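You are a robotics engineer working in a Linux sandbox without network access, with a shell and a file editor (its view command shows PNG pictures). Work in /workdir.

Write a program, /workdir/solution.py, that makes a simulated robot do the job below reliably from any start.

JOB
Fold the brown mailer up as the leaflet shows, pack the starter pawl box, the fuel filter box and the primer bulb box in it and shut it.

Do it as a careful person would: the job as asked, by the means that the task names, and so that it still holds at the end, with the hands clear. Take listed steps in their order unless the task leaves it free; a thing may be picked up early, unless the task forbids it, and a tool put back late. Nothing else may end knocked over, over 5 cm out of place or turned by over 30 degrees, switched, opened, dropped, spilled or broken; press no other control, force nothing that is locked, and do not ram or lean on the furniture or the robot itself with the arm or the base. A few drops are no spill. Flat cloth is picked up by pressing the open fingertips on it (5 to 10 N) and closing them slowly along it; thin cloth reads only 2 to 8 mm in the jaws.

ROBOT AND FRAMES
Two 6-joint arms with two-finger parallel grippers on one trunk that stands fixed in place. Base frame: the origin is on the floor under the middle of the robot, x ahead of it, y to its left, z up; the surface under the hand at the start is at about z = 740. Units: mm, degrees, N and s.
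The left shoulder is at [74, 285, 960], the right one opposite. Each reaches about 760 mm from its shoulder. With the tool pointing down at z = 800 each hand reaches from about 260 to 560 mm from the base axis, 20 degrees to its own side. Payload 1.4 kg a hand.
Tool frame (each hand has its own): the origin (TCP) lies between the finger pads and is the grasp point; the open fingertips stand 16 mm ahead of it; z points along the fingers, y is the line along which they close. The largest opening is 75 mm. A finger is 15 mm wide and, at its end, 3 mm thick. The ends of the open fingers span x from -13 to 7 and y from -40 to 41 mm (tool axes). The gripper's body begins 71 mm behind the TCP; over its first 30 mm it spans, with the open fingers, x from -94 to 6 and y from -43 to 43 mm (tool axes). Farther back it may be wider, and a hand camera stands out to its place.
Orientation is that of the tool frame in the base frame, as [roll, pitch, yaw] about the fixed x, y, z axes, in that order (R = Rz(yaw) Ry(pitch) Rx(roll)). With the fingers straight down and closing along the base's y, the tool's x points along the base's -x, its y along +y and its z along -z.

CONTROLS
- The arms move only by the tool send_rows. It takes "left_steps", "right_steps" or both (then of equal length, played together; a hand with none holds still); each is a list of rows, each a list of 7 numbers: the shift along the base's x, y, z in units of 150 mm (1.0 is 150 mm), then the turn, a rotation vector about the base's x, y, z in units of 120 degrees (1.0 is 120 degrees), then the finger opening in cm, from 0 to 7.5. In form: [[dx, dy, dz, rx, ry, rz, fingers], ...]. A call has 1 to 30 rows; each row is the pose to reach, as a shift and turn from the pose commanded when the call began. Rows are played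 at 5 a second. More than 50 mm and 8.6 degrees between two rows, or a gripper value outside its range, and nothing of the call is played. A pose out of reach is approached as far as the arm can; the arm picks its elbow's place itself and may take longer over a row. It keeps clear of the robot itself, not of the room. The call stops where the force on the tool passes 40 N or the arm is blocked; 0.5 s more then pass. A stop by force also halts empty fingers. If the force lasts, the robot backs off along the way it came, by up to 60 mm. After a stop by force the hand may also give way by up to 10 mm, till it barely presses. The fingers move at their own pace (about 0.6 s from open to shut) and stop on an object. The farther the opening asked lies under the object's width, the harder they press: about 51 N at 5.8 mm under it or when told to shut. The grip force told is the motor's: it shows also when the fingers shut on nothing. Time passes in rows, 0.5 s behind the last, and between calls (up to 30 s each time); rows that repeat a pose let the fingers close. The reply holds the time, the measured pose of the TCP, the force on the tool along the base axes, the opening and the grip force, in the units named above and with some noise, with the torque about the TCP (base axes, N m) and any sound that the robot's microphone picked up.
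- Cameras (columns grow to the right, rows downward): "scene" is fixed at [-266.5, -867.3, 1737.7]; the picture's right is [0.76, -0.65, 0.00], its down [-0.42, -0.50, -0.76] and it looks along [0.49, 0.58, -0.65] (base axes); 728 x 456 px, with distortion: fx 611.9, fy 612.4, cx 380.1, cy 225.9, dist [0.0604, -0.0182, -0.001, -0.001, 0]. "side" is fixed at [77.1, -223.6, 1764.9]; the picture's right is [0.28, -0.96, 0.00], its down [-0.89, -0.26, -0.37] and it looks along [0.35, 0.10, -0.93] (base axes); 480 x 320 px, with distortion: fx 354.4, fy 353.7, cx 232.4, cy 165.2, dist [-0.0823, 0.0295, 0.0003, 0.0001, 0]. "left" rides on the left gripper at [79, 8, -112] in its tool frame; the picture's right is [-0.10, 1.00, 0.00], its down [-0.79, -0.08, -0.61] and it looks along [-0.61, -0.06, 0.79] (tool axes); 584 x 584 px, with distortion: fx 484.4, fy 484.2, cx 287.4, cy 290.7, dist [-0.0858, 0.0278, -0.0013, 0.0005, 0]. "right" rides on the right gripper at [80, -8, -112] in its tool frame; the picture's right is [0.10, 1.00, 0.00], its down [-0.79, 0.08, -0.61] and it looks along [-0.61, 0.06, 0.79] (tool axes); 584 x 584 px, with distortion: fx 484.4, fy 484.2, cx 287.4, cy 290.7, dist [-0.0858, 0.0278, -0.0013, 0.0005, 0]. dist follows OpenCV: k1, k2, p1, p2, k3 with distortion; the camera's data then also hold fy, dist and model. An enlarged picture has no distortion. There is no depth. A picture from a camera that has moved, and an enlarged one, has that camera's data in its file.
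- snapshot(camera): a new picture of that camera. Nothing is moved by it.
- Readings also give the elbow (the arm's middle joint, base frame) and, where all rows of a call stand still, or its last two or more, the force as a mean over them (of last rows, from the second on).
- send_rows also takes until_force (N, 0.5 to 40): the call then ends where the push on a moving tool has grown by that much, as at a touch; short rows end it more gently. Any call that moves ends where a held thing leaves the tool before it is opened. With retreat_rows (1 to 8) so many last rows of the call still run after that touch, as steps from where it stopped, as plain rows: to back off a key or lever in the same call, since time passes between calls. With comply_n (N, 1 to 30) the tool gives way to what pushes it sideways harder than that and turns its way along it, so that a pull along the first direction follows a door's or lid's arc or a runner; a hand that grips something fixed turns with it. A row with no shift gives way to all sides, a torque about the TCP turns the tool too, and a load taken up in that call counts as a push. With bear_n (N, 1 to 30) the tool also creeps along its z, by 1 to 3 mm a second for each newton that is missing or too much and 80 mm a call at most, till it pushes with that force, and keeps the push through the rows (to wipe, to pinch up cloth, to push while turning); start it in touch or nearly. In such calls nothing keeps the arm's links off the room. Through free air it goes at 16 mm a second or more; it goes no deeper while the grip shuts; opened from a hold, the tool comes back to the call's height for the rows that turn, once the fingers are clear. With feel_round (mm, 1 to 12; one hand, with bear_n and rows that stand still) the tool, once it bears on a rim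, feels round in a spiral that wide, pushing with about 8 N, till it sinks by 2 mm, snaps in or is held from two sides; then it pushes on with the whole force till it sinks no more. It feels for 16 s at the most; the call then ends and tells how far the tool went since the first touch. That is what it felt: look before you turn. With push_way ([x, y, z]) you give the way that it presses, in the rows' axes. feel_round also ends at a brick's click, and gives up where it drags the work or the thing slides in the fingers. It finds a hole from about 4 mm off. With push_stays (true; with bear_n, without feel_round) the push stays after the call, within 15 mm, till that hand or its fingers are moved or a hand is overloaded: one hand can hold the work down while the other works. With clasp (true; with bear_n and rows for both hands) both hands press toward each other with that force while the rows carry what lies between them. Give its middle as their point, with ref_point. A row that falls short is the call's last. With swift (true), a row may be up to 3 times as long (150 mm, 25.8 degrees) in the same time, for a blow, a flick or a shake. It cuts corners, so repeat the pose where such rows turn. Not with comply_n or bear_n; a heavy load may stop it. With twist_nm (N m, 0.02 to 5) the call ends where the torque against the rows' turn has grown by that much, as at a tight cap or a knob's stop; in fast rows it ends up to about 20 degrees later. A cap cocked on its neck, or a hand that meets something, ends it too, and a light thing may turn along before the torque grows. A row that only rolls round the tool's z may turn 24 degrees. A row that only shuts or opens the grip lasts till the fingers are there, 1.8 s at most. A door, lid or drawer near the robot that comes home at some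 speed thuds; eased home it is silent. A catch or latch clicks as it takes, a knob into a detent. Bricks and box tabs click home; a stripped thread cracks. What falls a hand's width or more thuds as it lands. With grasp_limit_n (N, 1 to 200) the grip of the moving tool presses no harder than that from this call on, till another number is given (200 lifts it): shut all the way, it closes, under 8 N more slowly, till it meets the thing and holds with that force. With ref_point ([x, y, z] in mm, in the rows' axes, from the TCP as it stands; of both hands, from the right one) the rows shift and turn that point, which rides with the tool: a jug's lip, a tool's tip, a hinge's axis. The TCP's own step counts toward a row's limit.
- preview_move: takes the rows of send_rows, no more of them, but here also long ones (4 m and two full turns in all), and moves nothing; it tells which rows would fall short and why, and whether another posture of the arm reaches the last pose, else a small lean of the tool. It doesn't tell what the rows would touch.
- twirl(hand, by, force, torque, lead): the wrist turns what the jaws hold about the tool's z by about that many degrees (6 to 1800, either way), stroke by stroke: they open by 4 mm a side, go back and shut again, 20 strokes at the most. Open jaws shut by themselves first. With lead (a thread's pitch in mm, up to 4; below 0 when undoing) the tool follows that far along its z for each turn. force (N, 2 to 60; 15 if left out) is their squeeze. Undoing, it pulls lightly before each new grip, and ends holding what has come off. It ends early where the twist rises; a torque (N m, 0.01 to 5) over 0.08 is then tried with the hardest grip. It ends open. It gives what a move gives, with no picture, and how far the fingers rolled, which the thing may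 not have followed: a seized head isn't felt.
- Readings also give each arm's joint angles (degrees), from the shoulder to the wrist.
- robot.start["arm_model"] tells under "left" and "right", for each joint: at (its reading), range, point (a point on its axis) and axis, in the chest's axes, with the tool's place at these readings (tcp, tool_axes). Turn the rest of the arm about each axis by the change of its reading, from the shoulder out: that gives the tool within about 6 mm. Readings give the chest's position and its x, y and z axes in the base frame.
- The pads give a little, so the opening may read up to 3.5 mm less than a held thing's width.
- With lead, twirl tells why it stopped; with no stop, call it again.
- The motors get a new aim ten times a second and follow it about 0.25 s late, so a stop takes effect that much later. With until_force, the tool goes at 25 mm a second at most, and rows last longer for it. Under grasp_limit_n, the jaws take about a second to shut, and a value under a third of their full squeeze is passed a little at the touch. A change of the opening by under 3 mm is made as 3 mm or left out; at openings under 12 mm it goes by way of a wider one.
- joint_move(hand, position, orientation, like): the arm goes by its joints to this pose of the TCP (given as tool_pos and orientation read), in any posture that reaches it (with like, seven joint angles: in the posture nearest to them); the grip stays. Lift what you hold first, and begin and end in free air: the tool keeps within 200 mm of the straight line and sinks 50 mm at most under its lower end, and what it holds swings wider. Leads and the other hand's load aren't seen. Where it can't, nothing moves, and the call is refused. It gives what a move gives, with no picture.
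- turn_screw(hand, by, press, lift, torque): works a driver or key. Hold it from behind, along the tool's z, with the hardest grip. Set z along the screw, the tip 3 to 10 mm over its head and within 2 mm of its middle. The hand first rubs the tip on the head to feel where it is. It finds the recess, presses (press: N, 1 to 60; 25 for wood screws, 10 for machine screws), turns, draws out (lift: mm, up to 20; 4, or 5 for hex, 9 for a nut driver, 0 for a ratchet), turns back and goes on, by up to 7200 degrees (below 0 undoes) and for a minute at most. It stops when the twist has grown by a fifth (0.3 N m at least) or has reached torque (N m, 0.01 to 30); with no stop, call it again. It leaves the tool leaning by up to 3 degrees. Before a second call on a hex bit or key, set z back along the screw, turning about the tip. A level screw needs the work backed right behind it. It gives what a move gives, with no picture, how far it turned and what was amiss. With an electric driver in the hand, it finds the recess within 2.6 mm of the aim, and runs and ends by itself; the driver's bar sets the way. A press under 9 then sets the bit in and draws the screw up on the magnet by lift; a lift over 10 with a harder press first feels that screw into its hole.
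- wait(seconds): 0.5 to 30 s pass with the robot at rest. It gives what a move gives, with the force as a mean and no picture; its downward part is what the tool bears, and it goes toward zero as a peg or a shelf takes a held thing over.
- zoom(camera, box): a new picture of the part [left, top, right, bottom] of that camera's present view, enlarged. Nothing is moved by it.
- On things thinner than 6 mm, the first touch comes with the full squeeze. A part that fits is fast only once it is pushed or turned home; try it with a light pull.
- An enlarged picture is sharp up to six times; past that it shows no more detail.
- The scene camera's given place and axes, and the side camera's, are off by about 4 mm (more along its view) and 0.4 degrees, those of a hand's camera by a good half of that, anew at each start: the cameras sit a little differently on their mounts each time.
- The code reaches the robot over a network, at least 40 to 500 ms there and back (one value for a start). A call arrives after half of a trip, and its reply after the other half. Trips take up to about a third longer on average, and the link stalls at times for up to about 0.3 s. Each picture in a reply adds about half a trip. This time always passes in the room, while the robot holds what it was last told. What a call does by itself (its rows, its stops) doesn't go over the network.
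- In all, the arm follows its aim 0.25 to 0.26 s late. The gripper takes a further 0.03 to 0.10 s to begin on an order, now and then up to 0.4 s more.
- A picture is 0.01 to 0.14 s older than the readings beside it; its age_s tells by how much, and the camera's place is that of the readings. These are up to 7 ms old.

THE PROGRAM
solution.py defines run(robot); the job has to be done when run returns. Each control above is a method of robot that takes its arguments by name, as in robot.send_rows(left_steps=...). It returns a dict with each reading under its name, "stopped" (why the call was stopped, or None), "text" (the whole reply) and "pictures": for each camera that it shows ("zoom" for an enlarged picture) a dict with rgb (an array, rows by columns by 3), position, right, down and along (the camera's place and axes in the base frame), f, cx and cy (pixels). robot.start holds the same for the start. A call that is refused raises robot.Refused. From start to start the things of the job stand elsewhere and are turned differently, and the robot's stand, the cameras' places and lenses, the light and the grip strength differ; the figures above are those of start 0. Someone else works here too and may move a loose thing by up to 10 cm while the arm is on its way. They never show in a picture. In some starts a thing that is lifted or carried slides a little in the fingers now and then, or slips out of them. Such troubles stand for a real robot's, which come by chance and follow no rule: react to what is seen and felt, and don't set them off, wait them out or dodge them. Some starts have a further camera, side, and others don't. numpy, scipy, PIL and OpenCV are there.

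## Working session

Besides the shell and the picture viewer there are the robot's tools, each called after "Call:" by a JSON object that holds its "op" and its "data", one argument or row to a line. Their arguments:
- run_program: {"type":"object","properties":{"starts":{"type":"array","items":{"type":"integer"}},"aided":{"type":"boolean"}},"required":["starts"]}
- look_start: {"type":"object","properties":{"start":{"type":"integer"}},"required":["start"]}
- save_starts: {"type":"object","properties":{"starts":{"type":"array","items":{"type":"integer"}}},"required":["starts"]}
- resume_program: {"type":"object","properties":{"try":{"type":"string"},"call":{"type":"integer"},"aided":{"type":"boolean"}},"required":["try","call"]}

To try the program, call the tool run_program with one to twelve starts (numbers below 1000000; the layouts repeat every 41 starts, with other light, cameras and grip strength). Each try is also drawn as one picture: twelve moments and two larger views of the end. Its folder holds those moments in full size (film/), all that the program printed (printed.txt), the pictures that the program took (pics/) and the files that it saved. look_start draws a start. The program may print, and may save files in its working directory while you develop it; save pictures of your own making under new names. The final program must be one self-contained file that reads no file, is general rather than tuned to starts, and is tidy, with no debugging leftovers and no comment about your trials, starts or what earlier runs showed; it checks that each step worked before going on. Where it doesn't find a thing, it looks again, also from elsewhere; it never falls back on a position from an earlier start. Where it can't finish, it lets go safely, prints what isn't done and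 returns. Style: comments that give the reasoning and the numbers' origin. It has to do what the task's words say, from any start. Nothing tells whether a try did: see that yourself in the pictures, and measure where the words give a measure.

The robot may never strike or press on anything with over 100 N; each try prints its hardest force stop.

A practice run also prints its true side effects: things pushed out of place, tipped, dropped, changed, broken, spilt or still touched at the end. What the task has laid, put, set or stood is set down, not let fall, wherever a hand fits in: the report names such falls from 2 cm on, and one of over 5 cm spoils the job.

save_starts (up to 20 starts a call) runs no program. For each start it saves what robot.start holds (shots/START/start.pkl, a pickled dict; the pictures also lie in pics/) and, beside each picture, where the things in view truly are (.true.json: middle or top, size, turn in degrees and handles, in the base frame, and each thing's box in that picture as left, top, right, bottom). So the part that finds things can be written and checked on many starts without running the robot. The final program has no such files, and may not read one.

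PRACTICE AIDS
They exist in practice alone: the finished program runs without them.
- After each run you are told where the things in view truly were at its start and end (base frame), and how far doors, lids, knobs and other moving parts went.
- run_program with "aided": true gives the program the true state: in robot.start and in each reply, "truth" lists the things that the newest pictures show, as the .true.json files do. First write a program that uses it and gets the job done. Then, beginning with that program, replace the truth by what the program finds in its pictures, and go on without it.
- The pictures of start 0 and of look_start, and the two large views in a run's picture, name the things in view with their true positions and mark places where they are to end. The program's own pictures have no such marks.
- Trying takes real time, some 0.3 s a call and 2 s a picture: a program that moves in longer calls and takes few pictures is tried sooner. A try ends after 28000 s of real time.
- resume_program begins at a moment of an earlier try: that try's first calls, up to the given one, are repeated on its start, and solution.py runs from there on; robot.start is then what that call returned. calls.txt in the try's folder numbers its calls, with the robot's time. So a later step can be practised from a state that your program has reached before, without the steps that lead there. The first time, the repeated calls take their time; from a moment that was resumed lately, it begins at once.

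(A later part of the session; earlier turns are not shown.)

```bash
cd /workdir; cat src/g_fold.py
```

```text
    # ------------------------------------------------------------ basic moves on the card

    def approach(self, name, P, R, opening, height=60.0, finger=0):
        """Come over P through free air and down to just above it."""
        self.travel(name, Step(P + height * UP, R, opening, finger=finger))
        self.rig.move(**{name: Step(P + 10 * UP, finger=finger)})
        self.rig.settle(name)

    def hold(self, name, P, R, push, opening=POKE, height=90.0):
        """Come down on P and keep pressing there, so that the mailer stays put."""
        self.approach(name, P, R, opening, height)
        self.confirm(name)
        self.rig.move(**{name: [Step(P), Step(P, push=push)]}, speed=12, pause=1)

    def crack(self, name, crease, radius, top, squeeze, lift):
        """Bend a flat flap up by friction, so that it keeps a gap to the bench. Tells the angle it got to.

        One finger stands on the bench and presses its pad against the flap's cut edge. The pad must be nearly
        upright to meet the 3 mm edge at its foot; a lean of 4 degrees just keeps the other finger off the card.
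        """
        rig, arm = self.rig, self.rig.arms[name]
        R = crease.leaning(4)
        outer = np.sign(R[:, 1] @ crease.out)
        self.approach(name, crease.at(radius + 12, 0), R, 70, 40, outer)
        rig.move(**{name: [Step(crease.at(radius + 12, 0), push=-3 * UP, finger=outer),
                           Step(crease.at(radius, 0), push=crease.way(-squeeze, -4), finger=outer)]}, speed=8, pause=1)
        self.note('edge', name)
        best = 0.0
        for angle in np.arange(5, top + 25, 5):
            rig.move(**{name: Step(crease.polar(radius, angle, 1), push=crease.turned(-squeeze, -lift * min(1, .17 + angle / 15), angle), finger=outer)}, speed=10)
            P, R = arm.pose()
            tip = P + outer * arm.gap / 2 * R[:, 1]
            reached, held = crease.angle_at(tip, 1), np.linalg.norm(tip - crease.at(0, MID)) > radius - 14
            self.note(f'crack {angle} {reached:.0f} r{np.linalg.norm(tip - crease.at(0, MID)):.1f}', name)
            best = max(best, reached) if held else best
            if reached > top or not held:
                break
        if held:
            lower = [Step(crease.polar(radius, angle, 1), push=crease.turned(-squeeze, -1, angle), finger=outer) for angle in (20, 13)]
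            rig.move(**{name: lower + [Step(crease.polar(radius, 13, 1), finger=outer), Step(crease.polar(radius + 20, 13), finger=outer)]})
        else:
            rig.move(**{name: [Step(tip + 25 * UP, finger=outer), Step(crease.at(radius + 12, (tip - crease.origin) @ UP + 30), finger=outer)]})
        return best

    def get_under(self, name, crease, radius, depth, top, squeeze, lift, flat):
        """Bring the shut fingertips `depth` under a flap; if it lies `flat` on the bench, bend it up first."""
        rig = self.rig
        for attempt in range(4):
            if (flat or attempt) and self.crack(name, crease, radius, top, squeeze, lift) < top - 6 and attempt % 2 == 0:
                continue
            self.travel(name, Step(crease.at(radius + 24, 50), crease.leaning(52), 0))
            rig.move(**{name: Step(crease.at(radius + 17, 12))})
            rig.move(**{name: Step(crease.at(radius + 15, 2), push=-1.5 * UP)}, speed=10)
            self.note('down', name)
            height = (rig.arms[name].pose()[0] - crease.origin) @ UP + .5
            rig.move(**{name: [Step(crease.at(radius + 13, height)), Step(crease.at(radius - depth, height), push=crease.way(-2, 0))]}, speed=10)
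            self.note('under', name)
            if rig.miss(name) @ crease.out < depth - 3:
                return
            rig.move(**{name: [Step(crease.at(radius + 15, 3)), Step(crease.at(radius + 20, 40))]})
        raise Trouble("a flap could not be lifted off the bench")

    def sweep(self, name, crease, path, moment, most=14.0):
        """Push a panel round its crease. `path` lists radius, angle and tool axes.

        The arm is soft, so each step is sent with the force that the last one turned out to need.
        """
        rig, arm = self.rig, self.rig.arms[name]
        for radius, angle, R in path:
            normal = crease.turned(0, -1, angle)
            rig.move(**{name: Step(crease.polar(radius, angle, TOUCH), R, push=moment / radius * normal)}, speed=14)
            lag = -rig.miss(name) @ normal
            self.note(f'sweep {radius:.0f} {angle:.0f} M{moment:.0f} lag {lag:.1f} at {crease.angle_at(arm.pose()[0], TOUCH):.0f}', name)
            moment = np.clip(moment + .7 * lag / arm.give(normal) * radius, 0, most * radius)
        return crease.angle_at(arm.pose()[0], TOUCH)

    # ------------------------------------------------------------ the front and back walls

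    def wall_creases(self, m, front=28, back=50):
        """For the blank lying across: the hand on the front wall's side, the other, and the two walls' creases.

        They are taken a little aside, away from the robot; that also misses the front wall's thumb notch.
        """
        far = np.sign(m.way(1, 0)[0])
        return (*(HANDS if m.way(0, -1)[1] > 0 else HANDS[::-1]), Crease(m, "front", front * far), Crease(m, "back", back * far))

    def behind_front(self, crease):
        """The pose that holds the floor down while the front wall is raised, leaning out of the wall's way."""
        return crease.at(-72, 5), turn(crease.out * np.sign(crease.out[1]), 10) @ leaning(-crease.out, 45, BACKWARD)

    def wall_ease(self, m):
        near, far, c, b = self.wall_creases(m)
        return min(self.ease(near, [(c.at(5, 30), c.leaning(4)), (c.at(100, 50), c.leaning(52)), (c.polar(48, 70), c.leaning(70)), (c.polar(48, 150), c.leaning(70)), (c.at(-36, 95), c.leaning(15))]),
                   self.ease(far, [self.behind_front(c), (b.polar(195, 35), b.leaning(4)), (b.at(253, 50), b.leaning(52)), (b.polar(48, 150), b.leaning(70))]))

    def easing_off(self, crease, angle):
        """The steps that let an overbent wall come back."""
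        return [Step(crease.polar(48, a, TOUCH), push=crease.turned(0, -f, a))
                for a, f in ((145, 5), (120, 3), (95, 1), (70, 0)) if a < angle] + [Step(crease.at(100, 60), crease.leaning(52))]

    def raise_front(self):
        rig, m = self.rig, self.mailer
        near, far, c, _ = self.wall_creases(m)
        self.hold(far, *self.behind_front(c), c.way(5.5, -20))
        self.get_under(near, c, 63, 15, 26, 14, 6, m.angles["front"] < 14)
        rig.move(**{near: Step(c.polar(48, 18, TOUCH), push=c.turned(-4, -4, 18))}, speed=10)
        self.sweep(near, c, [(48, a, c.leaning(np.interp(a, [60, 130], [52, 70]))) for a in (35, 50, 68, 86, 104, 122, 134)], 220)
        rig.move(**{near: self.easing_off(c, 134)}, speed=14)
        rig.move(**{far: [Step(c.at(-72, 5)), Step(c.at(-76, 55)), Step(c.at(-150, 100))]})
        m.angles["front"] = 62

    def raise_back(self):
        """Lift the lid by its far edge, then slide down it to the back wall, which the lid alone would not bend far enough."""
        rig, m = self.rig, self.mailer
        near, far, c, b = self.wall_creases(m)
        self.hold(near, c.at(-36, 5), c.leaning(15), c.way(-2, -16))
        self.get_under(far, b, 229, 26, 26, 6, 2, m.angles["back"] < 8)
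        path = (203, 8), (203, 18), (203, 30), (200, 45), (195, 60), (180, 75), (140, 85), (100, 90), (70, 95), (48, 100), (48, 112), (48, 124), (48, 135)
        self.sweep(far, b, [(r, a, b.leaning(np.interp(a, [90, 130], [52, 70]))) for r, a in path], 200)
        rig.move(**{far: self.easing_off(b, 135)}, speed=14)
        self.lift_off(near)
        m.angles.update(back=65, lid=-3)

    def squeeze_walls(self):
        """Overbend both walls against each other, so that they stay nearly upright and the mailer stays put."""
        rig, m = self.rig, self.mailer
        near, far, c, b = self.wall_creases(m, 20, 20)
        creases = {near: c, far: b}
        for name, crease in creases.items():
            self.travel(name, Step(crease.at(90, 45), crease.leaning(55), 0))
        rig.move(**{name: Step(crease.polar(48, 42, 12)) for name, crease in creases.items()})
        for angle, force in ((70, 1), (85, 2), (100, 3), (115, 4), (130, 5), (142, 8), (150, 13)):
            rig.move(**{name: Step(k.polar(48, angle, TOUCH), k.leaning(np.interp(angle, [70, 130], [55, 70])), push=k.turned(0, -force, angle))
                        for name, k in creases.items()}, speed=12)
        rig.wait(15)
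        self.note('squeezed', *HANDS)
        rig.move(**{name: self.easing_off(crease, 150) for name, crease in creases.items()}, speed=14)
        m.angles.update({wall + "ear" + tag: -12 for wall in ("front", "back") for tag in "RL"}, front=88, back=87)

    def pinch_pose(self, mailer, aside, camera):
        """Fingertips astride the standing front wall, 28 mm down from its top."""
        crease = Crease(mailer, "front", aside)
        angle = min(90, mailer.angles["front"])
        return crease.polar(35, angle), leaning(crease.out, 90 - angle, camera * crease.along)

    def carry(self, stages):
        """Take the mailer by its front wall and slide it through the stages, as far as one hold allows."""
        rig = self.rig

        def merit(choice):
            name, eases = choice[0], []
            for stage in stages:
                P, R = self.pinch_pose(stage, *choice[1:])
                ease = self.ease(name, [(P, R), (P + 60 * UP, R)])
                if ease < 6 or stage.way(0, -1)[1] * rig.arms[name].side < -.75:
                    break
                eases.append(ease)
            return len(eases), min(eases, default=0)

        choice = max(((name, aside, camera) for name in HANDS for aside in (-45, 45) for camera in (-1, 1)), key=merit)
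        name, count = choice[0], merit(choice)[0]
        if count < 2:
            raise Trouble("the front wall is out of reach")
        poses = [self.pinch_pose(stage, *choice[1:]) for stage in stages[:count]]
        P, R = poses[0]
        self.travel(name, Step(P + 50 * UP, R, 40))
        self.confirm(name)
        rig.move(**{name: Step(P)})
        rig.settle(name)
        rig.move(**{name: Step(opening=0)}, grasp_limit_n=25, pause=4)
        self.note(f'pinched {choice} {count}/{len(stages)}', name)
        rig.move(**{name: [Step(P + 3 * UP, R) for P, R in poses]}, speed=18)
        rig.settle(name)
        self.note('carried', name)
        self.mailer = stages[count - 1]
        rig.move(**{name: Step(opening=30)}, pause=1)
        rig.move(**{name: Step(poses[-1][0] + 60 * UP)})
        self.park(name)

    def lift_off(self, name):
        P = self.rig.arms[name].step.P
        self.rig.move(**{name: [Step(P), Step(P + 100 * UP)]})

    def let_go(self, name, opening=OPEN):
        step = self.rig.arms[name].step
        self.rig.move(**{name: [Step(step.P), Step(opening=opening), Step(), Step(), Step(step.P - 70 * step.R[:, 2])]})

    def hold_wall(self, name, low=False):
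        """Hold the mailer by its front wall, near the hand's own end; that also stands the wall upright.

        A low hand leans far out and leaves the room over the mailer to the other one.
        """
        rig, m, s = self.rig, self.mailer, -self.rig.arms[name].side
        aside, up, lean, force = (58, 48, 48, 9) if low else (65, 32, 22, 15)
        P, R = m.at(s * aside, -56.5, up), leaning(m.way(s, 0), lean, m.way(s, 0))
        astride = P + m.way(0, -up * cosd(m.angles["front"]))
        self.travel(name, Step(astride - 60 * R[:, 2], R, 30 if low else 44))
        self.confirm(name)
        rig.move(**{name: [Step(astride), Step(P)]})
        rig.move(**{name: Step(opening=0)}, grasp_limit_n=50, pause=3)
        self.note(f'pinched {rig.arms[name].gap}', name)
        if not .8 < rig.arms[name].gap < 5:
            raise Trouble("the front wall was not where it had been seen")
        rig.move(**{name: Step(push=-force * UP)}, speed=14)
        self.note('holding', name)
        m.angles["front"] = 90
        m.x, m.y = m.at(0, rig.miss(name) @ m.way(0, 1))[:2]

    def side_axes(self, name, lean, forward):
        """Tool axes that lean out to the hand's own side of the mailer, turned by `forward` toward its front."""
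        m, s = self.mailer, -self.rig.arms[name].side
        return leaning(m.way(s * cosd(forward), -sind(forward)), lean, m.way(-s * sind(forward), -cosd(forward)))

    def fold_ear(self, name, wall):
        """Push an ear round until it nearly lies against its wall; it springs back to about a right angle."""
        rig, m = self.rig, self.mailer
        ear = wall + "ear" + ("R" if name == "right" else "L")
        crease = Crease(m, ear, 73 if wall == "back" else -84)
        lean, forward = (50, [10, 20, 55]) if wall == "back" else (40, [0, 5, 10])
        path = [Step(crease.polar(38, a, 8), self.side_axes(name, lean, np.interp(a, [0, 70, 165], forward)), push=crease.turned(0, -f, a))
                for a, f in ((-25, 0), (-5, 1), (15, 2), (35, 3), (60, 2.5), (85, 2), (110, 1.6), (135, 1.6), (158, 1.8))]
        start = crease.at(38, -32) + 6 * UP
        self.travel(name, Step(start + 45 * crease.out + 15 * UP, path[0].R, 0))
        rig.move(**{name: Step(start)})
        self.note('start', name)
        for step in path:
            rig.move(**{name: step}, speed=12)
            self.note(f'{ear} {crease.angle_at(rig.arms[name].pose()[0], 8):.0f}', name)
        if wall == "back":
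            rig.wait(3)
        rig.move(**{name: [Step(crease.polar(40, 140, 8)), Step(crease.polar(40, 130, 8) + 55 * UP), Step(m.at(-rig.arms[name].side * 170, -20, 110))]})
        m.angles[ear] = 86

    def stand_back(self, name):
        """Folding its ears has tipped the back wall. Push it upright from behind; its worn crease keeps it there."""
        rig, m, s = self.rig, self.mailer, -self.rig.arms[name].side
        crease, behind = Crease(m, "back", s * 83), m.at(s * 83, 100, 28)
        self.travel(name, Step(behind + m.way(s * 60, 0, 25), self.side_axes(name, 55, 0), 0))
        rig.move(**{name: [Step(behind), Step(crease.polar(38, 65, 8))]})
        self.note('behind', name)
        rig.move(**{name: Step(crease.polar(38, 89, 8), push=crease.turned(0, -1.5, 90))}, speed=10, pause=2)
        self.note('stood', name)
        rig.move(**{name: [Step(crease.polar(38, 60, 8)), Step(behind + m.way(s * 60, -10, 25))]})
        m.angles["back"] = 86

    def roll_pose(self, name, out, up, lean, opening, push):
        """The step that has the finger nearer to the mailer at a place by the side crease, 24 mm before its middle."""
        crease = Crease(self.mailer, "outer" + TAGS[name], -24)
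        R = crease.leaning(lean) @ turn([0, 1, 0], -22)
        return Step(crease.at(out, up), R, opening, crease.way(*push), -np.sign(R[:, 1] @ crease.out))

    def raise_side(self, name):
        """The holding hand tilts the mailer, so that a finger gets under the side flap and can push it up.

        A crease is soft once it has given way, and takes all further bending. Pushed square to the flap, the creases give
        in the right order, from the floor outward; lifted by its edge, the flap would buckle at the wrong one.
        """
        rig, m, other = self.rig, self.mailer, partner(name)
        holding, before, out = rig.arms[other].step, rig.miss(other), m.way(-rig.arms[name].side, 0)
        self.travel(name, self.roll_pose(name, 165, 45, 48, 0, (0, 0)))
        tilted = Step(holding.P + 15 * UP, turn(cross(out, UP), 5) @ holding.R)
        rig.move(**{other: [Step(holding.P), tilted], name: self.roll_pose(name, 150, 8, 48, 0, (0, 0))}, speed=10)
        rig.settle(name)
        self.note('tipped', name, other)
        rig.move(**{name: self.roll_pose(name, 107, 8, 48, 0, (0, 0))}, speed=12)
        self.note('under', name, other)
        rig.move(**{other: [Step(holding.P, holding.R, push=1.5 * out), holding], name: self.roll_pose(name, 107, 8, 48, 0, (-2, 1))}, speed=10)
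        self.note('down', name, other)
        m.x, m.y = (m.at(0, 0) + rig.miss(other) - before)[:2]
        for out, up, opening in ((104, 22, 0), (96, 46, 12), (80, 70, 40)):
            rig.move(**{name: self.roll_pose(name, out, up, 48, opening, (-1.5, 1.3))})
            self.note(f'in {out}', name)

    def roll_side(self, name):
        """One finger leads the inner wall over the ears and down, while the other keeps the outer wall upright.

        The way in from the side also suits a flap that has sprung back to a hook.
        """
        rig = self.rig
        if self.mailer.angles["outer" + TAGS[name]] < 34:
            self.raise_side(name)
        else:
            self.travel(name, self.roll_pose(name, 135, 62, 48, 30, (0, 0)))
            rig.move(**{name: self.roll_pose(name, 95, 68, 48, 45, (0, 0))})
        for out, up, opening, force in ((52, 86, 65, 1), (5, 99, OPEN, 1.5), (-16, 104, OPEN, 2.5)):
            rig.move(**{name: self.roll_pose(name, out, up, 48, opening, (-force, 0))})
            self.note(f'in {out}', name)
        for angle, lean, inward in ((130, 48, 0), (150, 42, 1), (180, 30, 2), (205, 15, 2), (230, 3, 2), (255, 0, 1)):
            strip = min(180, angle)  # the strip is 7 mm wide, and the finger goes 40 mm beyond it
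            out, up = 7 * cosd(strip) + 40 * cosd(angle) + 2 * sind(angle), 64.5 + 7 * sind(strip) + 40 * sind(angle) - 2 * cosd(angle)
            opening = min(OPEN, (3 - out) / cosd(lean)) if angle > 140 else OPEN
            rig.move(**{name: self.roll_pose(name, out, up, lean, opening, (-3 * sind(angle) - inward, 3 * cosd(angle)))}, speed=12)
            self.note(f'roll {angle}', name)

    def lock_side(self, name):
        """Pinch the double wall, so that its tabs come over their slots, and drive them in.

        The tabs drag on the floor, so the first pinch is low down and hard. Then the squeeze is eased until the pads can
        slide, and as they slide down they draw the inner wall with them. A press on the top seats the tabs fully.
        """
        rig, arm, crease = self.rig, self.rig.arms[name], Crease(self.mailer, "outer" + TAGS[name], -24)
        rig.move(**{name: Step(crease.at(-13, 17), opening=32)}, speed=10)
        self.note('low', name)
        for squeeze in (11, 16, 16):
            rig.move(**{name: Step(crease.at(-4, 19), opening=0)}, grasp_limit_n=200, pause=3)
            self.note(f'hard G{rig.reply[name + "_grip_force"]} o{arm.gap}', name)
            if not 6 < arm.gap < 14:
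                raise Trouble("the side wall is not between the fingers")
            rig.wait(6)
            rig.move(**{name: Step(opening=0)}, grasp_limit_n=squeeze, pause=3)
            rig.move(**{name: Step(crease.at(-4, 11), push=-(9 + squeeze) * UP)}, speed=12, pause=1)
            self.note(f'slid G{rig.reply[name + "_grip_force"]}', name)
            P = arm.pose()[0]
            rig.move(**{name: [Step(P), Step(opening=15), Step(), Step(P + 10 * UP)]})
            if self.clicked():
                break
        top = P + (BENCH + 66 - P[2]) * UP + 12 * crease.along - 2 * crease.out
        rig.move(**{name: [Step(opening=24), Step(P + (BENCH + 82 - P[2]) * UP), Step(top + 16 * UP, opening=0), Step()]})
        self.note('above', name)
        rig.move(**{name: [Step(top), Step(top, push=-17 * UP)]}, speed=10, pause=1)
        self.note('pressed', name)
        rig.move(**{name: [Step(top), Step(top + 40 * UP)]})
        self.mailer.angles.update({flap + TAGS[name]: 90 for flap in ("outer", "top", "inner", "frontear", "backear")})

    def clicked(self):
        return any("click" in line for line in self.rig.heard)
```

```bash
cd /workdir; cat src/h_lid.py src/i_pack.py
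```

```text
    # ------------------------------------------------------------ the lid

    def crimp(self, name, crease, R, path, gap):
        """Lead a flap round with one fingertip while the other finger stays behind the lid, then squeeze to `gap`.

        `path` lists the flap's angle and the force it takes there.
        """
        rig, radius = self.rig, 44
        for angle, force in path:
            rig.move(**{name: Step(crease.polar(radius, angle, 3), R, radius * sind(max(angle, 90)) + 11, crease.turned(0, -force, angle),
                                   np.sign(R[:, 1] @ crease.up))}, speed=14)
            self.note(f'push {angle}', name)
        rig.move(**{name: Step(crease.at(-radius, gap / 2), opening=gap)}, grasp_limit_n=45, pause=4)
        self.note(f'crimped', name)

    def fold_wing(self, name):
        """Pushed from behind, the lid would give way before the wing; so the first bend is made by turning a pinch."""
        rig, m, s = self.rig, self.mailer, -self.rig.arms[name].side
        wing = "wing" + ("R" if name == "right" else "L")
        crease, R = Crease(m, wing, 178), leaning(m.way(s, 0), 68, m.way(s, 0))

        def pinched(angle, radius=16, **options):
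            return Step(crease.polar(radius, angle), turn(cross(crease.out, crease.up), angle) @ R, **options)

        self.travel(name, pinched(0, 70, opening=50))
        rig.move(**{name: pinched(0)})
        rig.move(**{name: Step(opening=0)}, grasp_limit_n=30, pause=3)
        self.note('pinched', name)
        for angle in (35, 70, 100, 75, 50):
            rig.move(**{name: pinched(angle)}, speed=20)
            self.note(f'turn {angle}', name)
        rig.move(**{name: [Step(opening=30), Step(), pinched(50, 72)]})
        self.note('released', name)
        crease = Crease(m, wing, 174)
        rig.move(**{name: Step(crease.at(72, 22), R, 55, finger=np.sign(R[:, 1] @ crease.up))})
        self.crimp(name, crease, R, ((30, 0), (55, 1), (80, 2), (105, 2), (125, 2), (142, 1.5)), 14)
        rig.move(**{name: Step(crease.at(-44, 33), opening=OPEN)}, pause=1)
        self.note('opened', name)
        rig.move(**{name: Step(crease.at(-44, 33) - 100 * R[:, 2])})
        m.angles[wing] = 90


    def tuck_crease(self, lid, aside=0.0):
        m = self.mailer
        return Crease(Mailer(m.x, m.y, m.yaw, m.angles | {"lid": lid, "back": 90}), "tuck", aside)

    def lid_axes(self, name, angle, lean=28):
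        """Tool axes with the jaws along v, turned by `angle` from upright as the lid turns, and leaning a little aside."""
        m, s = self.mailer, -self.rig.arms[name].side
        return turn(m.way(1, 0), angle) @ leaning(m.way(s, 0), lean, m.way(s, 0))

    def fold_tuck(self, name):
        rig, m = self.rig, self.mailer

        def crease(lid):
            return self.tuck_crease(lid, -30 * rig.arms[name].side)

        R, other = self.lid_axes(name, 0, 42), "left" if name == "right" else "right"
        held = rig.arms[other].pose()[0]
        self.travel(name, Step(crease(-2).polar(30, 0) - 55 * R[:, 2], R, 50))
        rig.move(**{name: Step(crease(-2).polar(30, 0))})
        rig.settle(name)
        rig.move(**{name: Step(opening=0)}, grasp_limit_n=50, pause=3)
        self.note('pinched', name)
        for angle, lid, bend, back in ((15, 0, 2, 0), (30, 0, 2.5, 0), (50, -3, 2, .7), (70, -11, 1.8, 2), (83, -24, 1.7, 3), (65, -10, .3, 0), (53, -3, 0, 0)):
            pull = crease(lid).way(0, -bend - back)
            rig.move(**{name: Step(crease(lid).polar(30, angle - lid), self.lid_axes(name, angle, 42), push=pull, moment=m.way(bend * 110, 0)),
                        other: Step(push=-(9 + back) * UP - pull)}, speed=18)
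            self.note(f'turn {angle}', name, other)
        m.x, m.y = m.at(0, (rig.arms[other].pose()[0] - held) @ m.way(0, 1))[:2]
        rig.move(**{name: [Step(opening=30), Step(), Step(crease(-3).polar(80, 56))]})
        m.angles["tuck"] = 55
        self.note('released', name)

    def hook(self, name, lid, tuck, radius, hand, bend, shut):
        """The step that has one fingertip on the tuck and the other on the lid. `bend` and `shut` are the creases' moments."""
        crease, R = self.tuck_crease(lid), self.lid_axes(name, hand)
        front = np.sign(R[:, 1] @ crease.up)
        across, tip = front * R[:, 1], crease.polar(radius, tuck, MID)
        gap = (tip - crease.at(0, 0)) @ crease.up / (across @ crease.up)
        lever = 110 + (tip - gap * across - crease.origin) @ crease.out
        on_tuck = crease.turned(0, -bend / radius, tuck)
        on_lid = max(0, shut - bend * (1 + 110 * cosd(tuck) / radius)) / lever * crease.up if shut else np.zeros(3)
        return Step(tip - 6 * R[:, 0], R, min(OPEN, gap) if shut else OPEN, on_tuck + on_lid, front, cross(gap / 2 * across, on_tuck - on_lid))

    def catch_tuck(self, name):
        rig, crease, R = self.rig, self.tuck_crease(0), self.lid_axes(name, 0)
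        self.travel(name, Step(crease.at(48, 28), R, OPEN, finger=np.sign(R[:, 1] @ crease.up)))
        for lid, tuck, bend in ((-3.5, 54, 10), (1, 68, 70), (4, 82, 125), (4, 96, 170), (1, 110, 195)):
            rig.move(**{name: self.hook(name, lid, tuck, 43, 0, bend, 0)}, speed=14)
            self.note(f'push {tuck}', name)
        rig.move(**{name: self.hook(name, 5, 116, 44, 0, 195, 110)}, speed=14, grasp_limit_n=200, pause=1)
        self.note('hooked', name)

    def close_lid(self, name):
        rig, m = self.rig, self.mailer
        steps = [self.hook(name, lid, tuck, radius, hand, 170, shut) for lid, tuck, radius, hand, shut in (
            (14, 114, 43, 0, 280), (24, 114, 42, 0, 370), (34, 114, 41, 0, 380), (45, 114, 39, 4, 360), (56, 114, 38, 14, 330), (67, 114, 35, 23, 300), (76, 112, 32, 28, 280))]
        crease = Crease(m, "lid")
        upper = -np.sign(self.lid_axes(name, 0)[:, 1] @ crease.up)
        for lid, hand, gap in ((78, 14, 54), (80, 0, 62), (82, -8, 75)):
            R = self.lid_axes(name, hand)
            steps.append(Step(crease.polar(66, lid, MID) - 6 * R[:, 0], R, gap, crease.turned(0, -4, lid), upper))
        rig.lead(name, steps, speed=14)
        self.press_lid(name)

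    def lid_pressing(self, name, lid, force=0.0):
        """The step that has one finger of the open hand on the lid's middle."""
        crease, R = Crease(self.mailer, "lid"), self.lid_axes(name, -8)
        return Step(crease.polar(66, lid, MID) - 6 * R[:, 0], R, OPEN, -force * UP, -np.sign(self.lid_axes(name, 0)[:, 1] @ crease.up))

    def press_lid(self, name):
        """Press the lid home. The hand's height tells better than a picture whether it is: 73 mm then, and 1 more a degree."""
        for force in (6, 14):
            self.rig.move(**{name: self.lid_pressing(name, 90, force)}, speed=12)
            self.note(f'press {force}', name)
        height = self.rig.arms[name].pose()[0][2] - BENCH
        self.lift_off(name)
        if height > 78:
            raise Trouble("the lid does not go right down")

    # ------------------------------------------------------------ the boxes

    def seek_box(self, key):
        """Look for a box from above where it was last known, and failing that all over the bench."""
        found = None
        if key in self.boxes:
            target = self.boxes[key].centre
            name = "left" if target[1] > 0 else "right"
            side = self.rig.arms[name].side
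            out = (target - mount_point(side)) * [1, 1, 0]
            radius, out = np.linalg.norm(out), unit(out)
            steps = [sighting(side, target + (camera - radius) * out + height * UP, target, 20, -out)
                     for height in (370, 280) for camera in np.clip(radius - 120, 170, 330) + np.array([0, 50, 100])]
            self.park(partner(name))
            for step in [step for step in steps if self.ease(name, [(step.P, step.R)]) > 2][:1]:
                self.travel(name, step, pause=1)
                found = find_box([self.hand_view(name)], key)
        if found is None:
            self.park(*HANDS)
            found = find_box(self.look_round(), key)
        if found is None:
            raise Trouble(f"the {key} was not found")
        self.boxes[key] = found

    def other_boxes(self, key):
        return cKDTree(np.vstack([box.points() for other, box in self.boxes.items() if other != key] + [np.zeros(3)]))

    def ease_at_box(self, name, key, P, R, opening):
        """How easily a hand comes down to this pose at a box; nothing if it would touch something else."""
        arm, ease = self.rig.arms[name], self.ease(name, [(P, R), (P + 55 * UP, R)])
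        if ease > 0:
            centres, radii = arm.balls(arm.model.joints(P, R), opening)
            room = np.minimum(self.off_things(centres), self.other_boxes(key).query(centres)[0])
            if self.mailer.angles["front"] > 20:
                room = np.minimum(room, cKDTree(self.mailer.points()).query(centres)[0])
            ease = min(ease, 3 * (room - radii).min())
        return ease

    def grip_ease(self, name, key, box, grip):
        return self.ease_at_box(name, key, *box.grip(*grip), box.size[1] + 26)

    def packing_grip(self, key, box):
        """The best hand and grip for packing, and its ease. The hand has to lean 37 degrees to stay clear of the lid."""
        return max(((name, (37, end, 0), self.grip_ease(name, key, box, (37, end, 0))) for name in HANDS for end in (1, -1)),
                   key=lambda c: min(c[2], 12) + (c[0] == ("left" if SLOTS[key][0] < 0 else "right")))

    def shifting_grip(self, key, box):
        """A hand and grip that take the box to a berth out of the mailer's way, where it lies well for packing; or None."""
        others = self.other_boxes(key)
        grips = [(pitch, end, roll) for roll in (0, 12, -12) for pitch in (20, 0, 37, -15, 45) for end in (1, -1)]
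        for name in HANDS if box.centre[1] > -40 else HANDS[::-1]:
            side, berths = self.rig.arms[name].side, []
            for radius, swing, turned in np.mgrid[330:620:30, -12:85:6, -40:41:20].reshape(3, -1).T:
                berth = Box(*(mount_point(side) + radius * heading(side * swing))[:2], side * swing + turned, box.size)
                points = berth.points()
                room = min(Chart.read(self.needed, points).min() + 15, Chart.read(self.bench.inland, points).min(),
                           Chart.read(self.bench.free, points).min() - 15, others.query(points)[0].min() - 10)
                if room > 32:
                    ease = self.grip_ease(name, key, berth, (37, -1, 0))
                    cost = np.linalg.norm(berth.centre - box.centre) / 25 + max(0, radius - 480) / 15 - min(room, 70) / 3
                    berths.append((cost - min(ease, 22) + 50 * (ease < 10), berth))
            for least in (10, 4):
                usable = [grip for grip in grips if self.grip_ease(name, key, box, grip) > least]
                for _, berth in sorted(berths, key=lambda b: b[0])[:20] if usable else ():
                    for pitch, end, roll in usable:
                        for there in (end, -end):
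                            if self.grip_ease(name, key, berth, (pitch, there, roll)) > least:
                                return name, (pitch, end, roll), berth, (pitch, there, roll)
        return None

    def sight_box(self, name, key, step):
        """Go to `step` over a box and look at it from there. Tells whether it still lies where it was thought to."""
        box = self.boxes[key]
        self.park(partner(name))
        self.travel(name, step, pause=1)
        seen = find_box([self.hand_view(name)], key)
        if seen is None:
            self.seek_box(key)
            return False
        turned = wrap(seen.yaw - box.yaw, 180)
        self.boxes[key] = Box(*seen.centre[:2], box.yaw + turned, seen.size)
        self.log('box', key, name, box.centre, box.yaw, 'seen', seen.centre - box.centre, turned, seen.size)
        return np.linalg.norm(seen.centre - box.centre) < 15 and abs(turned) < 12

    def dragging(self, key, box):
        """A hand and its steps that drag a box by its top toward the middle of that hand's reach, clear of all else; or None.

        The fingertips grip the top only while they stand nearly upright.
        """
        top, others, card, ways = box.top(), self.other_boxes(key), cKDTree(self.mailer.points()), []
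        for name in HANDS:
            out = (top - mount_point(self.rig.arms[name].side)) * [1, 1, 0]
            for R in (leaning(-out, lean, -out) for lean in (15, 0, -15)):
                for far, way in np.mgrid[60:121:30, 0:360:20].reshape(2, -1).T if self.ease_at_box(name, key, top, R, POKE) > 5 else ():
                    shift = far * heading(way)
                    swept = np.vstack([box.points() + share * shift for share in (.4, .7, 1)])
                    room = min(others.query(swept)[0].min(), card.query(swept)[0].min(), Chart.read(self.bench.free, swept).min(),
                               Chart.read(self.bench.inland, swept).min())
                    if self.ease_at_box(name, key, top + shift, R, POKE) > 5:
                        steps = [Step(top, R), Step(top, push=-3 * UP), Step(top + shift, push=1.5 * unit(shift) - 3 * UP), Step(top + shift)]
                        ways.append((abs(np.linalg.norm(out + shift) - 400) + 3 * max(0, 25 - room), name, steps))
        return min(ways, key=lambda way: way[0])[1:] if ways else None

    def swinging(self, key, box):
        """A hand and its steps that hook behind the nearer end of a far box and draw it round to point at the arm; or None.

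        Pulled at one end, a box turns about a point a fifth of its length beyond its middle.
        """
        name = "left" if box.centre[1] > 0 else "right"
        out = unit((box.centre - mount_point(self.rig.arms[name].side)) * [1, 1, 0])
        (length, width, height), (along, across) = box.size, box.axes.T[:2]
        end, behind = -np.sign(along @ out) * along, np.sign(across @ out) * across
        pivot, askew = (box.centre - length / 5 * end) * [1, 1, 0] + (BENCH + 7) * UP, np.degrees(np.arccos(-end @ out))
        for lean, roll in ((37, 0), (45, 0), (45, 50), (45, -50), (50, 50), (50, -50), (54, 60), (54, -60)):
            R, slant = leaning(-out, lean, turn(UP, roll) @ -out), (height - 7) * np.tan(np.radians(lean)) * out
            path = [pivot + slant + turn(cross(behind, end), share * askew) @ ((.7 * length - 13) * end + (width / 2 + gap) * behind)
                    for share, gap in ((0, 15), (0, 8), (.3, 8), (.6, 8), (.9, 8), (.9, 16))]
            if min(self.ease_at_box(name, key, P, R, POKE) for P in path) > 2:
                return name, [Step(P, R, push=-.5 * UP) for P in path]
        return None

    def nudge(self, key):
        """Move a box that no hand can take where it lies. The way is planned anew after a look from close by."""
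        for close in (False, True):
            box = self.boxes[key]
            way = self.dragging(key, box) or self.swinging(key, box)
            if way is None:
                raise Trouble(f"the {key} is out of reach")
            name, steps = way
            self.log('nudge', key, name, box.centre, box.yaw, steps[0].P, steps[-1].P, steps[0].R[:, 2])
            if not close and not self.sight_box(name, key, Step(box.top() + 55 * UP, steps[0].R, OPEN)):
                return
        self.travel(name, Step(steps[0].P + 30 * UP, steps[0].R, POKE), pause=1)
        self.rig.settle(name)
        self.rig.move(**{name: steps + [Step(steps[-1].P + 55 * UP)]}, speed=10)
        self.boxes[key] = Box(*steps[-1].P[:2], box.yaw, box.size)
        self.seek_box(key)

    def take(self, name, key, grip):
        """Pick a box up. Tells whether that worked; if not, the box's place has been seen anew."""
        rig, arm, box = self.rig, self.rig.arms[name], self.boxes[key]
        P, R = box.grip(*grip)
        self.log('take', key, name, grip)
        if not self.sight_box(name, key, Step(P + 55 * UP, R, min(OPEN, box.size[1] + 26))):
            return False
        box = self.boxes[key]
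        P, R = box.grip(*grip)
        rig.move(**{name: Step(P + 25 * UP, R, min(OPEN, box.size[1] + 26))})
        rig.settle(name)
        rig.move(**{name: Step(P)}, speed=12)
        rig.move(**{name: Step(opening=0)}, grasp_limit_n=12, pause=4)
        self.note(f'gripped {arm.gap}', name)
        if not box.size.min() - 4.5 < arm.gap < box.size[1] + 6:
            rig.move(**{name: [Step(opening=OPEN), Step(), Step(P + 55 * UP)]})
            self.seek_box(key)
            return False
        arm.holding = key, self.boxes.pop(key), grip
        rig.move(**{name: Step(P + 25 * UP)}, speed=12)
        return True

    def still_holds(self, name):
        """Whether the box is still between the fingers; if not, it is looked for."""
        arm = self.rig.arms[name]
        key, box, _ = arm.holding
        if arm.gap > 12:
            return True
        self.log('slipped', key, arm.pose()[0])
        arm.holding, P = None, arm.pose()[0]
        self.rig.move(**{name: Step(P + 40 * UP)})
        self.boxes[key] = Box(*P[:2], box.yaw, box.size)
        self.locate(key)
        return False

    def release(self, name, P, most):
        """Lower the box until it stands, at `most` that far short of P, and open the fingers a little."""
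        rig, arm = self.rig, self.rig.arms[name]
        rig.settle(name)
        rig.move(**{name: [Step(P + 4 * UP), Step(P, push=-2 * UP)]}, speed=10, pause=1)
        self.note('down', name)
        if not self.still_holds(name):
            return False
        if np.linalg.norm(rig.miss(name)) > most:
            raise Trouble("the box came down on something")
        rig.move(**{name: Step(arm.pose()[0])})
        rig.move(**{name: Step(opening=arm.gap + 9)}, pause=2)
        arm.holding = None
        return True

    def set_down(self, name, berth, grip):
        key, (P, R) = self.rig.arms[name].holding[0], berth.grip(*grip)
        self.travel(name, Step(P + 25 * UP, R))
        if self.still_holds(name) and self.release(name, P, 18):  # more than a slide in the fingers, less than a box's height
            self.boxes[key] = berth
            self.rig.move(**{name: [Step(opening=min(OPEN, berth.size[1] + 24)), Step(P + 55 * UP)]})

    def shift(self, key):
        choice = self.shifting_grip(key, self.boxes[key])
        if choice is None:
            self.nudge(key)
        elif self.take(choice[0], key, choice[1]):
            self.log('berth', choice[2].centre, choice[2].yaw)
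            self.set_down(choice[0], *choice[2:])

    def clear_boxes(self):
        """Move the boxes out of the way of the blank and the hands."""
        for _ in range(12):
            in_the_way = [key for key, box in self.boxes.items() if Chart.read(self.needed, box.points()).min() < 8]
            if not in_the_way:
                return self.park(*HANDS)
            self.shift(max(in_the_way, key=lambda key: abs(self.boxes[key].centre[1])))
        raise Trouble("the boxes could not be cleared away")

    def slot(self, key, size):
        """The box in its place in the mailer, and the fingertip pose that puts it there."""
        m, (aside, tilt) = self.mailer, SLOTS[key]
        box = Box(*m.at(aside, 10)[:2], m.yaw - 90, size, BENCH + THICK)
        P, R = box.grip(37, 1)
        lean = turn(m.way(0, -1), tilt)
        return box, box.centre + lean @ (P - box.centre) + abs(sind(tilt)) * size[1] / 2 * UP, lean @ R

    def lay_in(self, name, key):
        """Carry the box low to the mailer's side, see that the mailer is still there, and lift the box over the wall.

        It passes 40 mm above the wall, since it may have slid in the fingers.
        """
        rig, arm, (aside, _) = self.rig, self.rig.arms[name], SLOTS[key]
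        size = arm.holding[1].size
        self.travel(name, Step(self.mailer.at(-arm.side * 200, -20, 40), self.slot(key, size)[2]), pause=1)
        if not self.still_holds(name):
            return
        m = self.mailer = self.confirm(name)
        box, P, R = self.slot(key, size)
        above = P + m.way(-.2 * aside, -10, 102)
        rig.move(**{name: [Step(m.at(-arm.side * 190, -20, above[2] - BENCH), R), Step(above), Step(P + m.way(-.1 * aside, -3, 25))]}, speed=25)
        self.note('in', name)
        if self.still_holds(name) and self.release(name, P, 32):  # on top of another box it still lies under the lid
            rig.move(**{name: [Step(arm.step.P + m.way(0, -6, 28)), Step(above)]})
            self.boxes[key] = box
            self.locate(key)

    def locate(self, key):
        """If the parked hands see the box down between the walls, it counts as packed; if not, it is sought on the bench."""
        self.look()
        places = [self.mailer.local(place) for view in self.views for _, place, _ in colour_patches(view, PARTS[key][0], 100)]
        self.log('locate', key, np.array(places))
        if self.mailer.angles["outerL"] > 80 and any(abs(u) < 88 and abs(v) < 55 for u, v, _ in places):
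            del self.boxes[key]
        else:
            self.seek_box(key)

    def pack(self, key):
        for _ in range(8):
            self.bring_round()
            if key not in self.boxes:
                return
            name, grip, ease = self.packing_grip(key, self.boxes[key])
            if ease < 6:
                self.shift(key)
            elif self.take(name, key, grip):
                self.lay_in(name, key)
        raise Trouble(f"the {key} could not be packed")
```

```bash
cd /workdir; cat src/k_run.py dev/harness.py; cat /tmp/e.py
```

```text
    # ------------------------------------------------------------ the leaflet's steps, each begun from what is seen

    def expect(self, flap, least, most=180):
        if not least <= self.mailer.angles[flap] <= most:
            raise Trouble(f"the {flap} flap stands at {self.mailer.angles[flap]:.0f} degrees")

    def look(self):
        self.park(*HANDS)
        return self.observe(*self.flaps)

    def prepare(self):
        self.take_stock()
        self.plan()

    def stand_walls(self):
        self.flaps = "front", "back", "lid"
        if self.mailer.angles["front"] < 20:
            self.lay_across()
        elif self.wall_ease(self.mailer) < 4:
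            self.carry(self.route(self.mailer, self.stage)[0])
            self.look()
        for wall, action in (("front", self.raise_front), ("back", self.raise_back)):
            if self.mailer.angles[wall] < 50:
                action()
                self.look()
                self.expect(wall, 50)
        self.squeeze_walls()
        self.look()
        self.expect("front", 68)
        self.expect("back", 68)

    def bring_round(self):
        for _ in range(5):
            off = self.station.place() - self.mailer.place()
            if abs(off[0]) < 13 and abs(off[1]) < 18 and abs(wrap(off[2])) < 4:
                return
            self.carry(self.route(self.mailer, self.station)[0])
            self.look()
        raise Trouble("the mailer could not be turned to the robot")

    def fold_ears(self, name):
        ears = {wall: wall + "ear" + TAGS[name] for wall in ("back", "front")}
        self.flaps = "front", "back", "lid", *ears.values()
        self.bring_round()
        self.hold_wall(partner(name))
        for wall, ear in ears.items():
            if self.mailer.angles[ear] < 60:
                self.fold_ear(name, wall)
        self.park(name)
        self.let_go(partner(name), 40)
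        self.look()
        for ear in ears.values():
            self.expect(ear, 50)

    def fold_side(self, name):
        other, (outer, top, inner) = partner(name), (part + TAGS[name] for part in ("outer", "top", "inner"))
        self.flaps = "front", "back", "lid", outer, top, inner
        self.bring_round()
        self.hold_wall(other)
        if self.mailer.angles[outer] < 80:
            self.rig.heard.clear()
        if self.mailer.angles["outer" + TAGS[other]] < 80:
            self.stand_back(name)
        self.roll_side(name)
        self.lock_side(name)
        self.park(name)
        self.let_go(other, 40)
        self.look()
        self.expect(outer, 80)
        if not self.clicked():
            raise Trouble("the tabs have not clicked")
        self.mailer.angles.update({outer: 90, top: 90, inner: 90})

    def fill(self, key):
        self.flaps = "back", "lid"
        self.pack(key)

    def bend_wing(self, name):
        wing = "wing" + TAGS[name]
        self.flaps = "lid", wing
        self.bring_round()
        self.hold_wall(partner(name))
        self.fold_wing(name)
        self.park(name)
        self.let_go(partner(name), 40)
        self.look()
        self.expect(wing, 75)

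    def shut(self):
        self.flaps = "back", "lid", "tuck"
        if self.mailer.angles["lid"] > 70:
            self.travel("left", self.lid_pressing("left", 55))
            self.press_lid("left")
        else:
            self.bring_round()
            self.hold_wall("right", True)
            if self.mailer.angles["tuck"] < 35:
                self.fold_tuck("left")
            self.catch_tuck("left")
            self.let_go("right", 30)
            self.park("right")
            self.close_lid("left")
        self.look()
        self.expect("lid", 70)

    def withdraw(self, name):
        """Let go of the card and draw the hand back along its fingers, or upward where it cannot go that way."""
        arm = self.rig.arms[name]
        P, R = arm.pose()
        ways = [P - far * R[:, 2] + rise * UP for rise in (0, 40) for far in (70, 40)] + [P + 50 * UP]
        out = max(ways, key=lambda way: min(self.ease(name, [(way, R)]), 3))
        self.rig.move(**{name: [Step(P, R), Step(opening=min(OPEN, arm.gap + 22 * (arm.gap > .8))), Step(), Step(), Step(out)]})

    def recover(self):
        """After a mishap: put a held box back, get both hands clear, the higher one first, and see how things stand."""
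        if self.bench is None:
            return
        for name, arm in sorted(self.rig.arms.items(), key=lambda item: -item[1].pose()[0][2]):
            if arm.holding and self.still_holds(name):
                self.rig.move(**{name: Step(arm.step.P * [1, 1, 0] + (BENCH + 115) * UP)})
                self.set_down(name, *arm.holding[1:])
            elif np.linalg.norm(arm.step.P - self.rest(name).P) > 30:
                self.withdraw(name)
        self.look()

    def stages(self):
        return [("finding the mailer and the boxes", self.prepare),
                ("raising the front and back walls", self.stand_walls),
                *((f"folding in the {name} ears", partial(self.fold_ears, name)) for name in HANDS),
                *((f"folding the {name} side wall", partial(self.fold_side, name)) for name in HANDS[::-1]),
                *((f"packing the {key}", partial(self.fill, key)) for key in PARTS),
                *((f"bending the lid's {name} wing", partial(self.bend_wing, name)) for name in HANDS[::-1]),
                ("shutting the lid", self.shut)]

    def attempt(self, what, stage, tries=4):
        for k in range(tries):
            try:
                if k:
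                    self.recover()
                stage()
                return True
            except Trouble as trouble:
                print(f"While {what}: {trouble}.")
        return False


def run(robot):
    job = Job(robot)
    stages = job.stages()
    for k, (what, stage) in enumerate(stages):
        if not job.attempt(what, stage):
            job.attempt("letting go", job.recover, 2)
            print("Not done:", "; ".join(what for what, _ in stages[k:]))
            return
    print("The mailer is folded, packed and shut.")


# ======== development harness
import pickle, base64, zlib, time
np.set_printoptions(precision=1, suppress=True, linewidth=200)
def print(*a):
    with open('log.txt','a') as f: f.write(' '.join(str(x) for x in a)+'\n')
def truth(r): return {t['name'].replace('brown mailer ','').replace('brown mailer','M'):t for t in r.get('truth',[])}
SHORT={'front wall':'F','back wall':'B','lid':'L','tuck flap':'T','right outer wall':'RO','right wall top':'RT','right inner wall':'RI','left outer wall':'LO','left wall top':'LT','left inner wall':'LI','right front ear':'RFe','right back ear':'RBe','left front ear':'LFe','left back ear':'LBe','right lid wing':'Rw','left lid wing':'Lw'}
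def angles(r):
    t=truth(r); m=t.get('M',{})
    return f"M{[int(x) for x in m.get('centre',[])]} {m.get('yaw')} t{m.get('tilt')} "+' '.join(f"{SHORT[k]}={t[k]['now']:.1f}" for k in SHORT if k in t and abs(t[k]['now'])>0.4)
class Rec:
    def __init__(s,robot): s._r=robot; s.start=robot.start; s.Refused=robot.Refused; s.log=[('start',{},robot.start)]
    def __getattr__(s,n):
        if n.startswith('__'): raise AttributeError(n)
        def f(**k):
            r=getattr(s._r,n)(**k); s.log.append((n,k,r)); return r
        return f
    def save(s): pickle.dump(s.log,open('rec.pkl','wb'))
def true_mailer(r,old=None):
    t=truth(r); m=t['M']; M=Mailer(*m['centre'][:2],m['yaw'],old and old.angles)
    for k,n in NAMES.items():
        if k in t: M.angles[n]=t[k]['now']
    return M
NAMES={'front wall':'front','back wall':'back','lid':'lid','tuck flap':'tuck','right outer wall':'outerR','right wall top':'topR','right inner wall':'innerR','left outer wall':'outerL','left wall top':'topL','left inner wall':'innerL','right front ear':'frontearR','right back ear':'backearR','left front ear':'frontearL','left back ear':'backearL','right lid wing':'wingR','left lid wing':'wingL'}
def dump(job,tag):
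    r=job.rig.robot; job.rig.robot=None; rep=job.rig.reply; job.rig.reply=None; job.views=[]
    def flat(o):
        if isinstance(o,(Rig,Arm,ArmModel,Step,Mailer,Sample,Job,Stance,Box,Bench)): return {'__c':type(o).__name__,**{k:flat(v) for k,v in o.__dict__.items()}}
        if isinstance(o,dict): return {k:flat(v) for k,v in o.items()}
        if isinstance(o,(list,tuple)): return type(o)(flat(v) for v in o)
        return o
    open(f'state_{tag}.txt','w').write(base64.b85encode(zlib.compress(pickle.dumps(flat(job)))).decode())
    job.rig.robot=r; job.rig.reply=rep; print('CHECKPOINT',tag,'clock',rep['clock'],'calls',len(r.log)-1)
def restore(robot,text):
    def un(o):
        if isinstance(o,dict) and '__c' in o:
            x=object.__new__(globals()[o['__c']]); x.__dict__.update({k:un(v) for k,v in o.items() if k!='__c'}); return x
        if isinstance(o,dict): return {k:un(v) for k,v in o.items()}
        if isinstance(o,(list,tuple)): return type(o)(un(v) for v in o)
        return o
    job=un(pickle.loads(zlib.decompress(base64.b85decode(text)))); fresh=Job(robot)
    for k,v in fresh.__dict__.items(): job.__dict__.setdefault(k,v)
    for k,v in fresh.rig.__dict__.items(): job.rig.__dict__.setdefault(k,v)
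    for a in job.rig.arms.values(): a.step.push=np.r_[a.step.push,0,0,0][:6]
    job.rig.robot=robot; job.rig.reply=robot.start; return job
def say(job,tag,*hands):
    g=job.rig; m=job.mailer
    print(tag,*[f"{h[0]} {m.local(g.arms[h].pose()[0])} miss {g.miss(h)@m.axes} F{g.arms[h].push()@m.axes} o{g.arms[h].gap:.0f}" for h in hands],angles(g.reply),*[l for l in g.reply['text'].split('\n') if l.startswith('heard')])
def peek(job,X,half=70,cam='scene'):
    v=View(PICS[cam]); c=v.project(X); H,W=v.rgb.shape[:2]; hw=half*W/H; c=np.clip(c,[hw,half],[W-hw,H-half])
    return job.rig.robot.zoom(camera=cam,box=[int(c[0]-hw),int(c[1]-half),int(c[0]+hw),int(c[1]+half)])
Job.note=lambda j,tag,*h: say(j,tag,*h)
FING=np.array([(0,2,-5,5),(-6,4,-22,10),(-8,9,-45,14),(-32,10,-52,13),(-10,13,-70,16),(-45,13,-70,16),(-80,13,-76,14)],float)
BODY=np.array([(-10,30,-92,17),(-10,-30,-92,17),(-78,30,-92,17),(-78,-30,-92,17),(-44,25,-95,21),(-44,-25,-95,21),(-82,0,-112,16),(-44,0,-125,30),(-44,0,-160,30),(20,2,-138,6),(50,5,-138,6),(86,8,-137,16)],float)
def balls(side,q,op):
    P,R,pts,ax=chain(side,q)
    b=np.vstack([(FING+[0,op/2,0,0])*[1,s,1,1] for s in(1,-1)]+[BODY*[1,side,1,1]])
    return np.vstack([P+b[:,:3]@R.T,pts[4],pts[4]+68*ax[4],pts[3],(pts[3]+pts[4])/2]),np.r_[b[:,3],36,33,42,36]
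def armgap(ql,ol,qr,orr,fingers=True):
    c1,r1=balls(1,ql,ol); c2,r2=balls(-1,qr,orr); D=np.linalg.norm(c1[:,None]-c2,axis=2)-r1[:,None]-r2
    if not fingers: D[:14,:14]=999; D[[0,1,7,8]]=999; D[:,[0,1,7,8]]=999
    return D.min()
def posed(name,P,R,op,push=(0,0,0),finger=0):
    a=Arm(name); a.model=ArmModel(a.side,np.zeros(23)); q=inverse(a.side,np.asarray(P,float)-finger*op/2*R[:,1],R)
    return None if q is None else (q,q+a.load(q,np.asarray(push,float))*(1/STIFFNESS+ArmModel(1).flex),op)
def report(l,r):
    if l is None or r is None: return 'unreachable'
    return f"margin {margin(l[0]):.0f}/{margin(l[1]):.0f} {margin(r[0]):.0f}/{margin(r[1]):.0f} body {body_clearance(1,l[1]):.0f} {body_clearance(-1,r[1]):.0f} gap real {armgap(l[0],l[2],r[0],r[2]):.0f} cmd {armgap(l[1],l[2],r[1],r[2],False):.0f}"
PICS={}
def run(robot):
    robot=Rec(robot)
    try:
        if 'STATE' in globals():
            j=restore(robot,STATE); PICS['scene']=robot.snapshot(camera='scene')['pictures']['scene']
        else: j=Job(robot); PICS['scene']=robot.start['pictures']['scene']
        Rig.note=lambda g,tag,*h: say(j,tag,*h)
        experiment(robot,j,j.rig,j.mailer)
    except Exception:
        import traceback; print(traceback.format_exc()[-900:]); print(robot.log[-1][2]['text'][:400])
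    for n,k,r in robot.log:
        r.pop('pictures',None) if n!='start' else None
    pickle.dump(OBS,open('obs.pkl','wb'))
    robot.save()
def look(j,tag='',cam='side'):
    j.rig.robot.snapshot(camera=cam); j.rig.take(j.rig.robot.wait(seconds=.5)); j.mailer=true_mailer(j.rig.reply,j.mailer); say(j,tag)
def adopt(j):
    for n,a in j.rig.arms.items(): a.read(j.rig.reply)
Job.log=lambda j,*a: print(*[np.round(x,1) if isinstance(x,(float,list,np.ndarray)) else x for x in a])

OBS=[]
_fit_mailer=fit_mailer
def fit_mailer(evidence,mailer,flaps):
    t0=time.process_time(); log=ROBOT[0].log; T={}
    for n,k,r in log[-len(evidence):]: T.update(truth(r))
    tr={n:T[k]['now'] for k,n in NAMES.items() if k in T}; tp=[*T['M']['centre'][:2],T['M']['yaw']] if 'M' in T else None
    OBS.append(dict(call=len(log)-1,prior=(mailer.place(),dict(mailer.angles)),flaps=flaps,truth=(tp,tr),ev=[(e.view.C,e.view.R,e.view.K,e.view.dist,zlib.compress((e.known+e.inside).astype(np.uint8).tobytes())) for e in evidence]))
    m=_fit_mailer(evidence,mailer,flaps)
    d=lambda a,b: np.r_[a[0]-b[0],a[1]-b[1],wrap(a[2]-b[2])]
    print('OBS',len(log)-1,f't{log[-1][2].get("clock",0):.0f}',np.r_[m.x,m.y,wrap(m.yaw)],'moved',d(m.place(),mailer.place()),'err',d(m.place(),tp) if tp else None,f'fit {m.fit:.3f} cpu {time.process_time()-t0:.1f}',*[f'{f} {m.angles[f]:.0f}/{tr.get(f,np.nan):.0f}' for f in PANELS if f in flaps or abs(m.angles[f]-tr.get(f,m.angles[f]))>12])
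    return m
ROBOT=[None]
def stages_from(j,first=0,last=99,tries=3):
    ROBOT[0]=j.rig.robot
    for k,(what,stage) in enumerate(j.stages()):
        if first<=k<=last:
            print('STAGE',k,what,'clock',j.rig.reply['clock'])
            if not j.attempt(what,stage,tries): print('FAILED',k,what); return False
            dump(j,f's{k}')
    print('DONE',j.rig.reply['clock']); return True
def experiment(robot,j,g,m):
    ROBOT[0]=robot
    stages_from(j,0,11,3)
```

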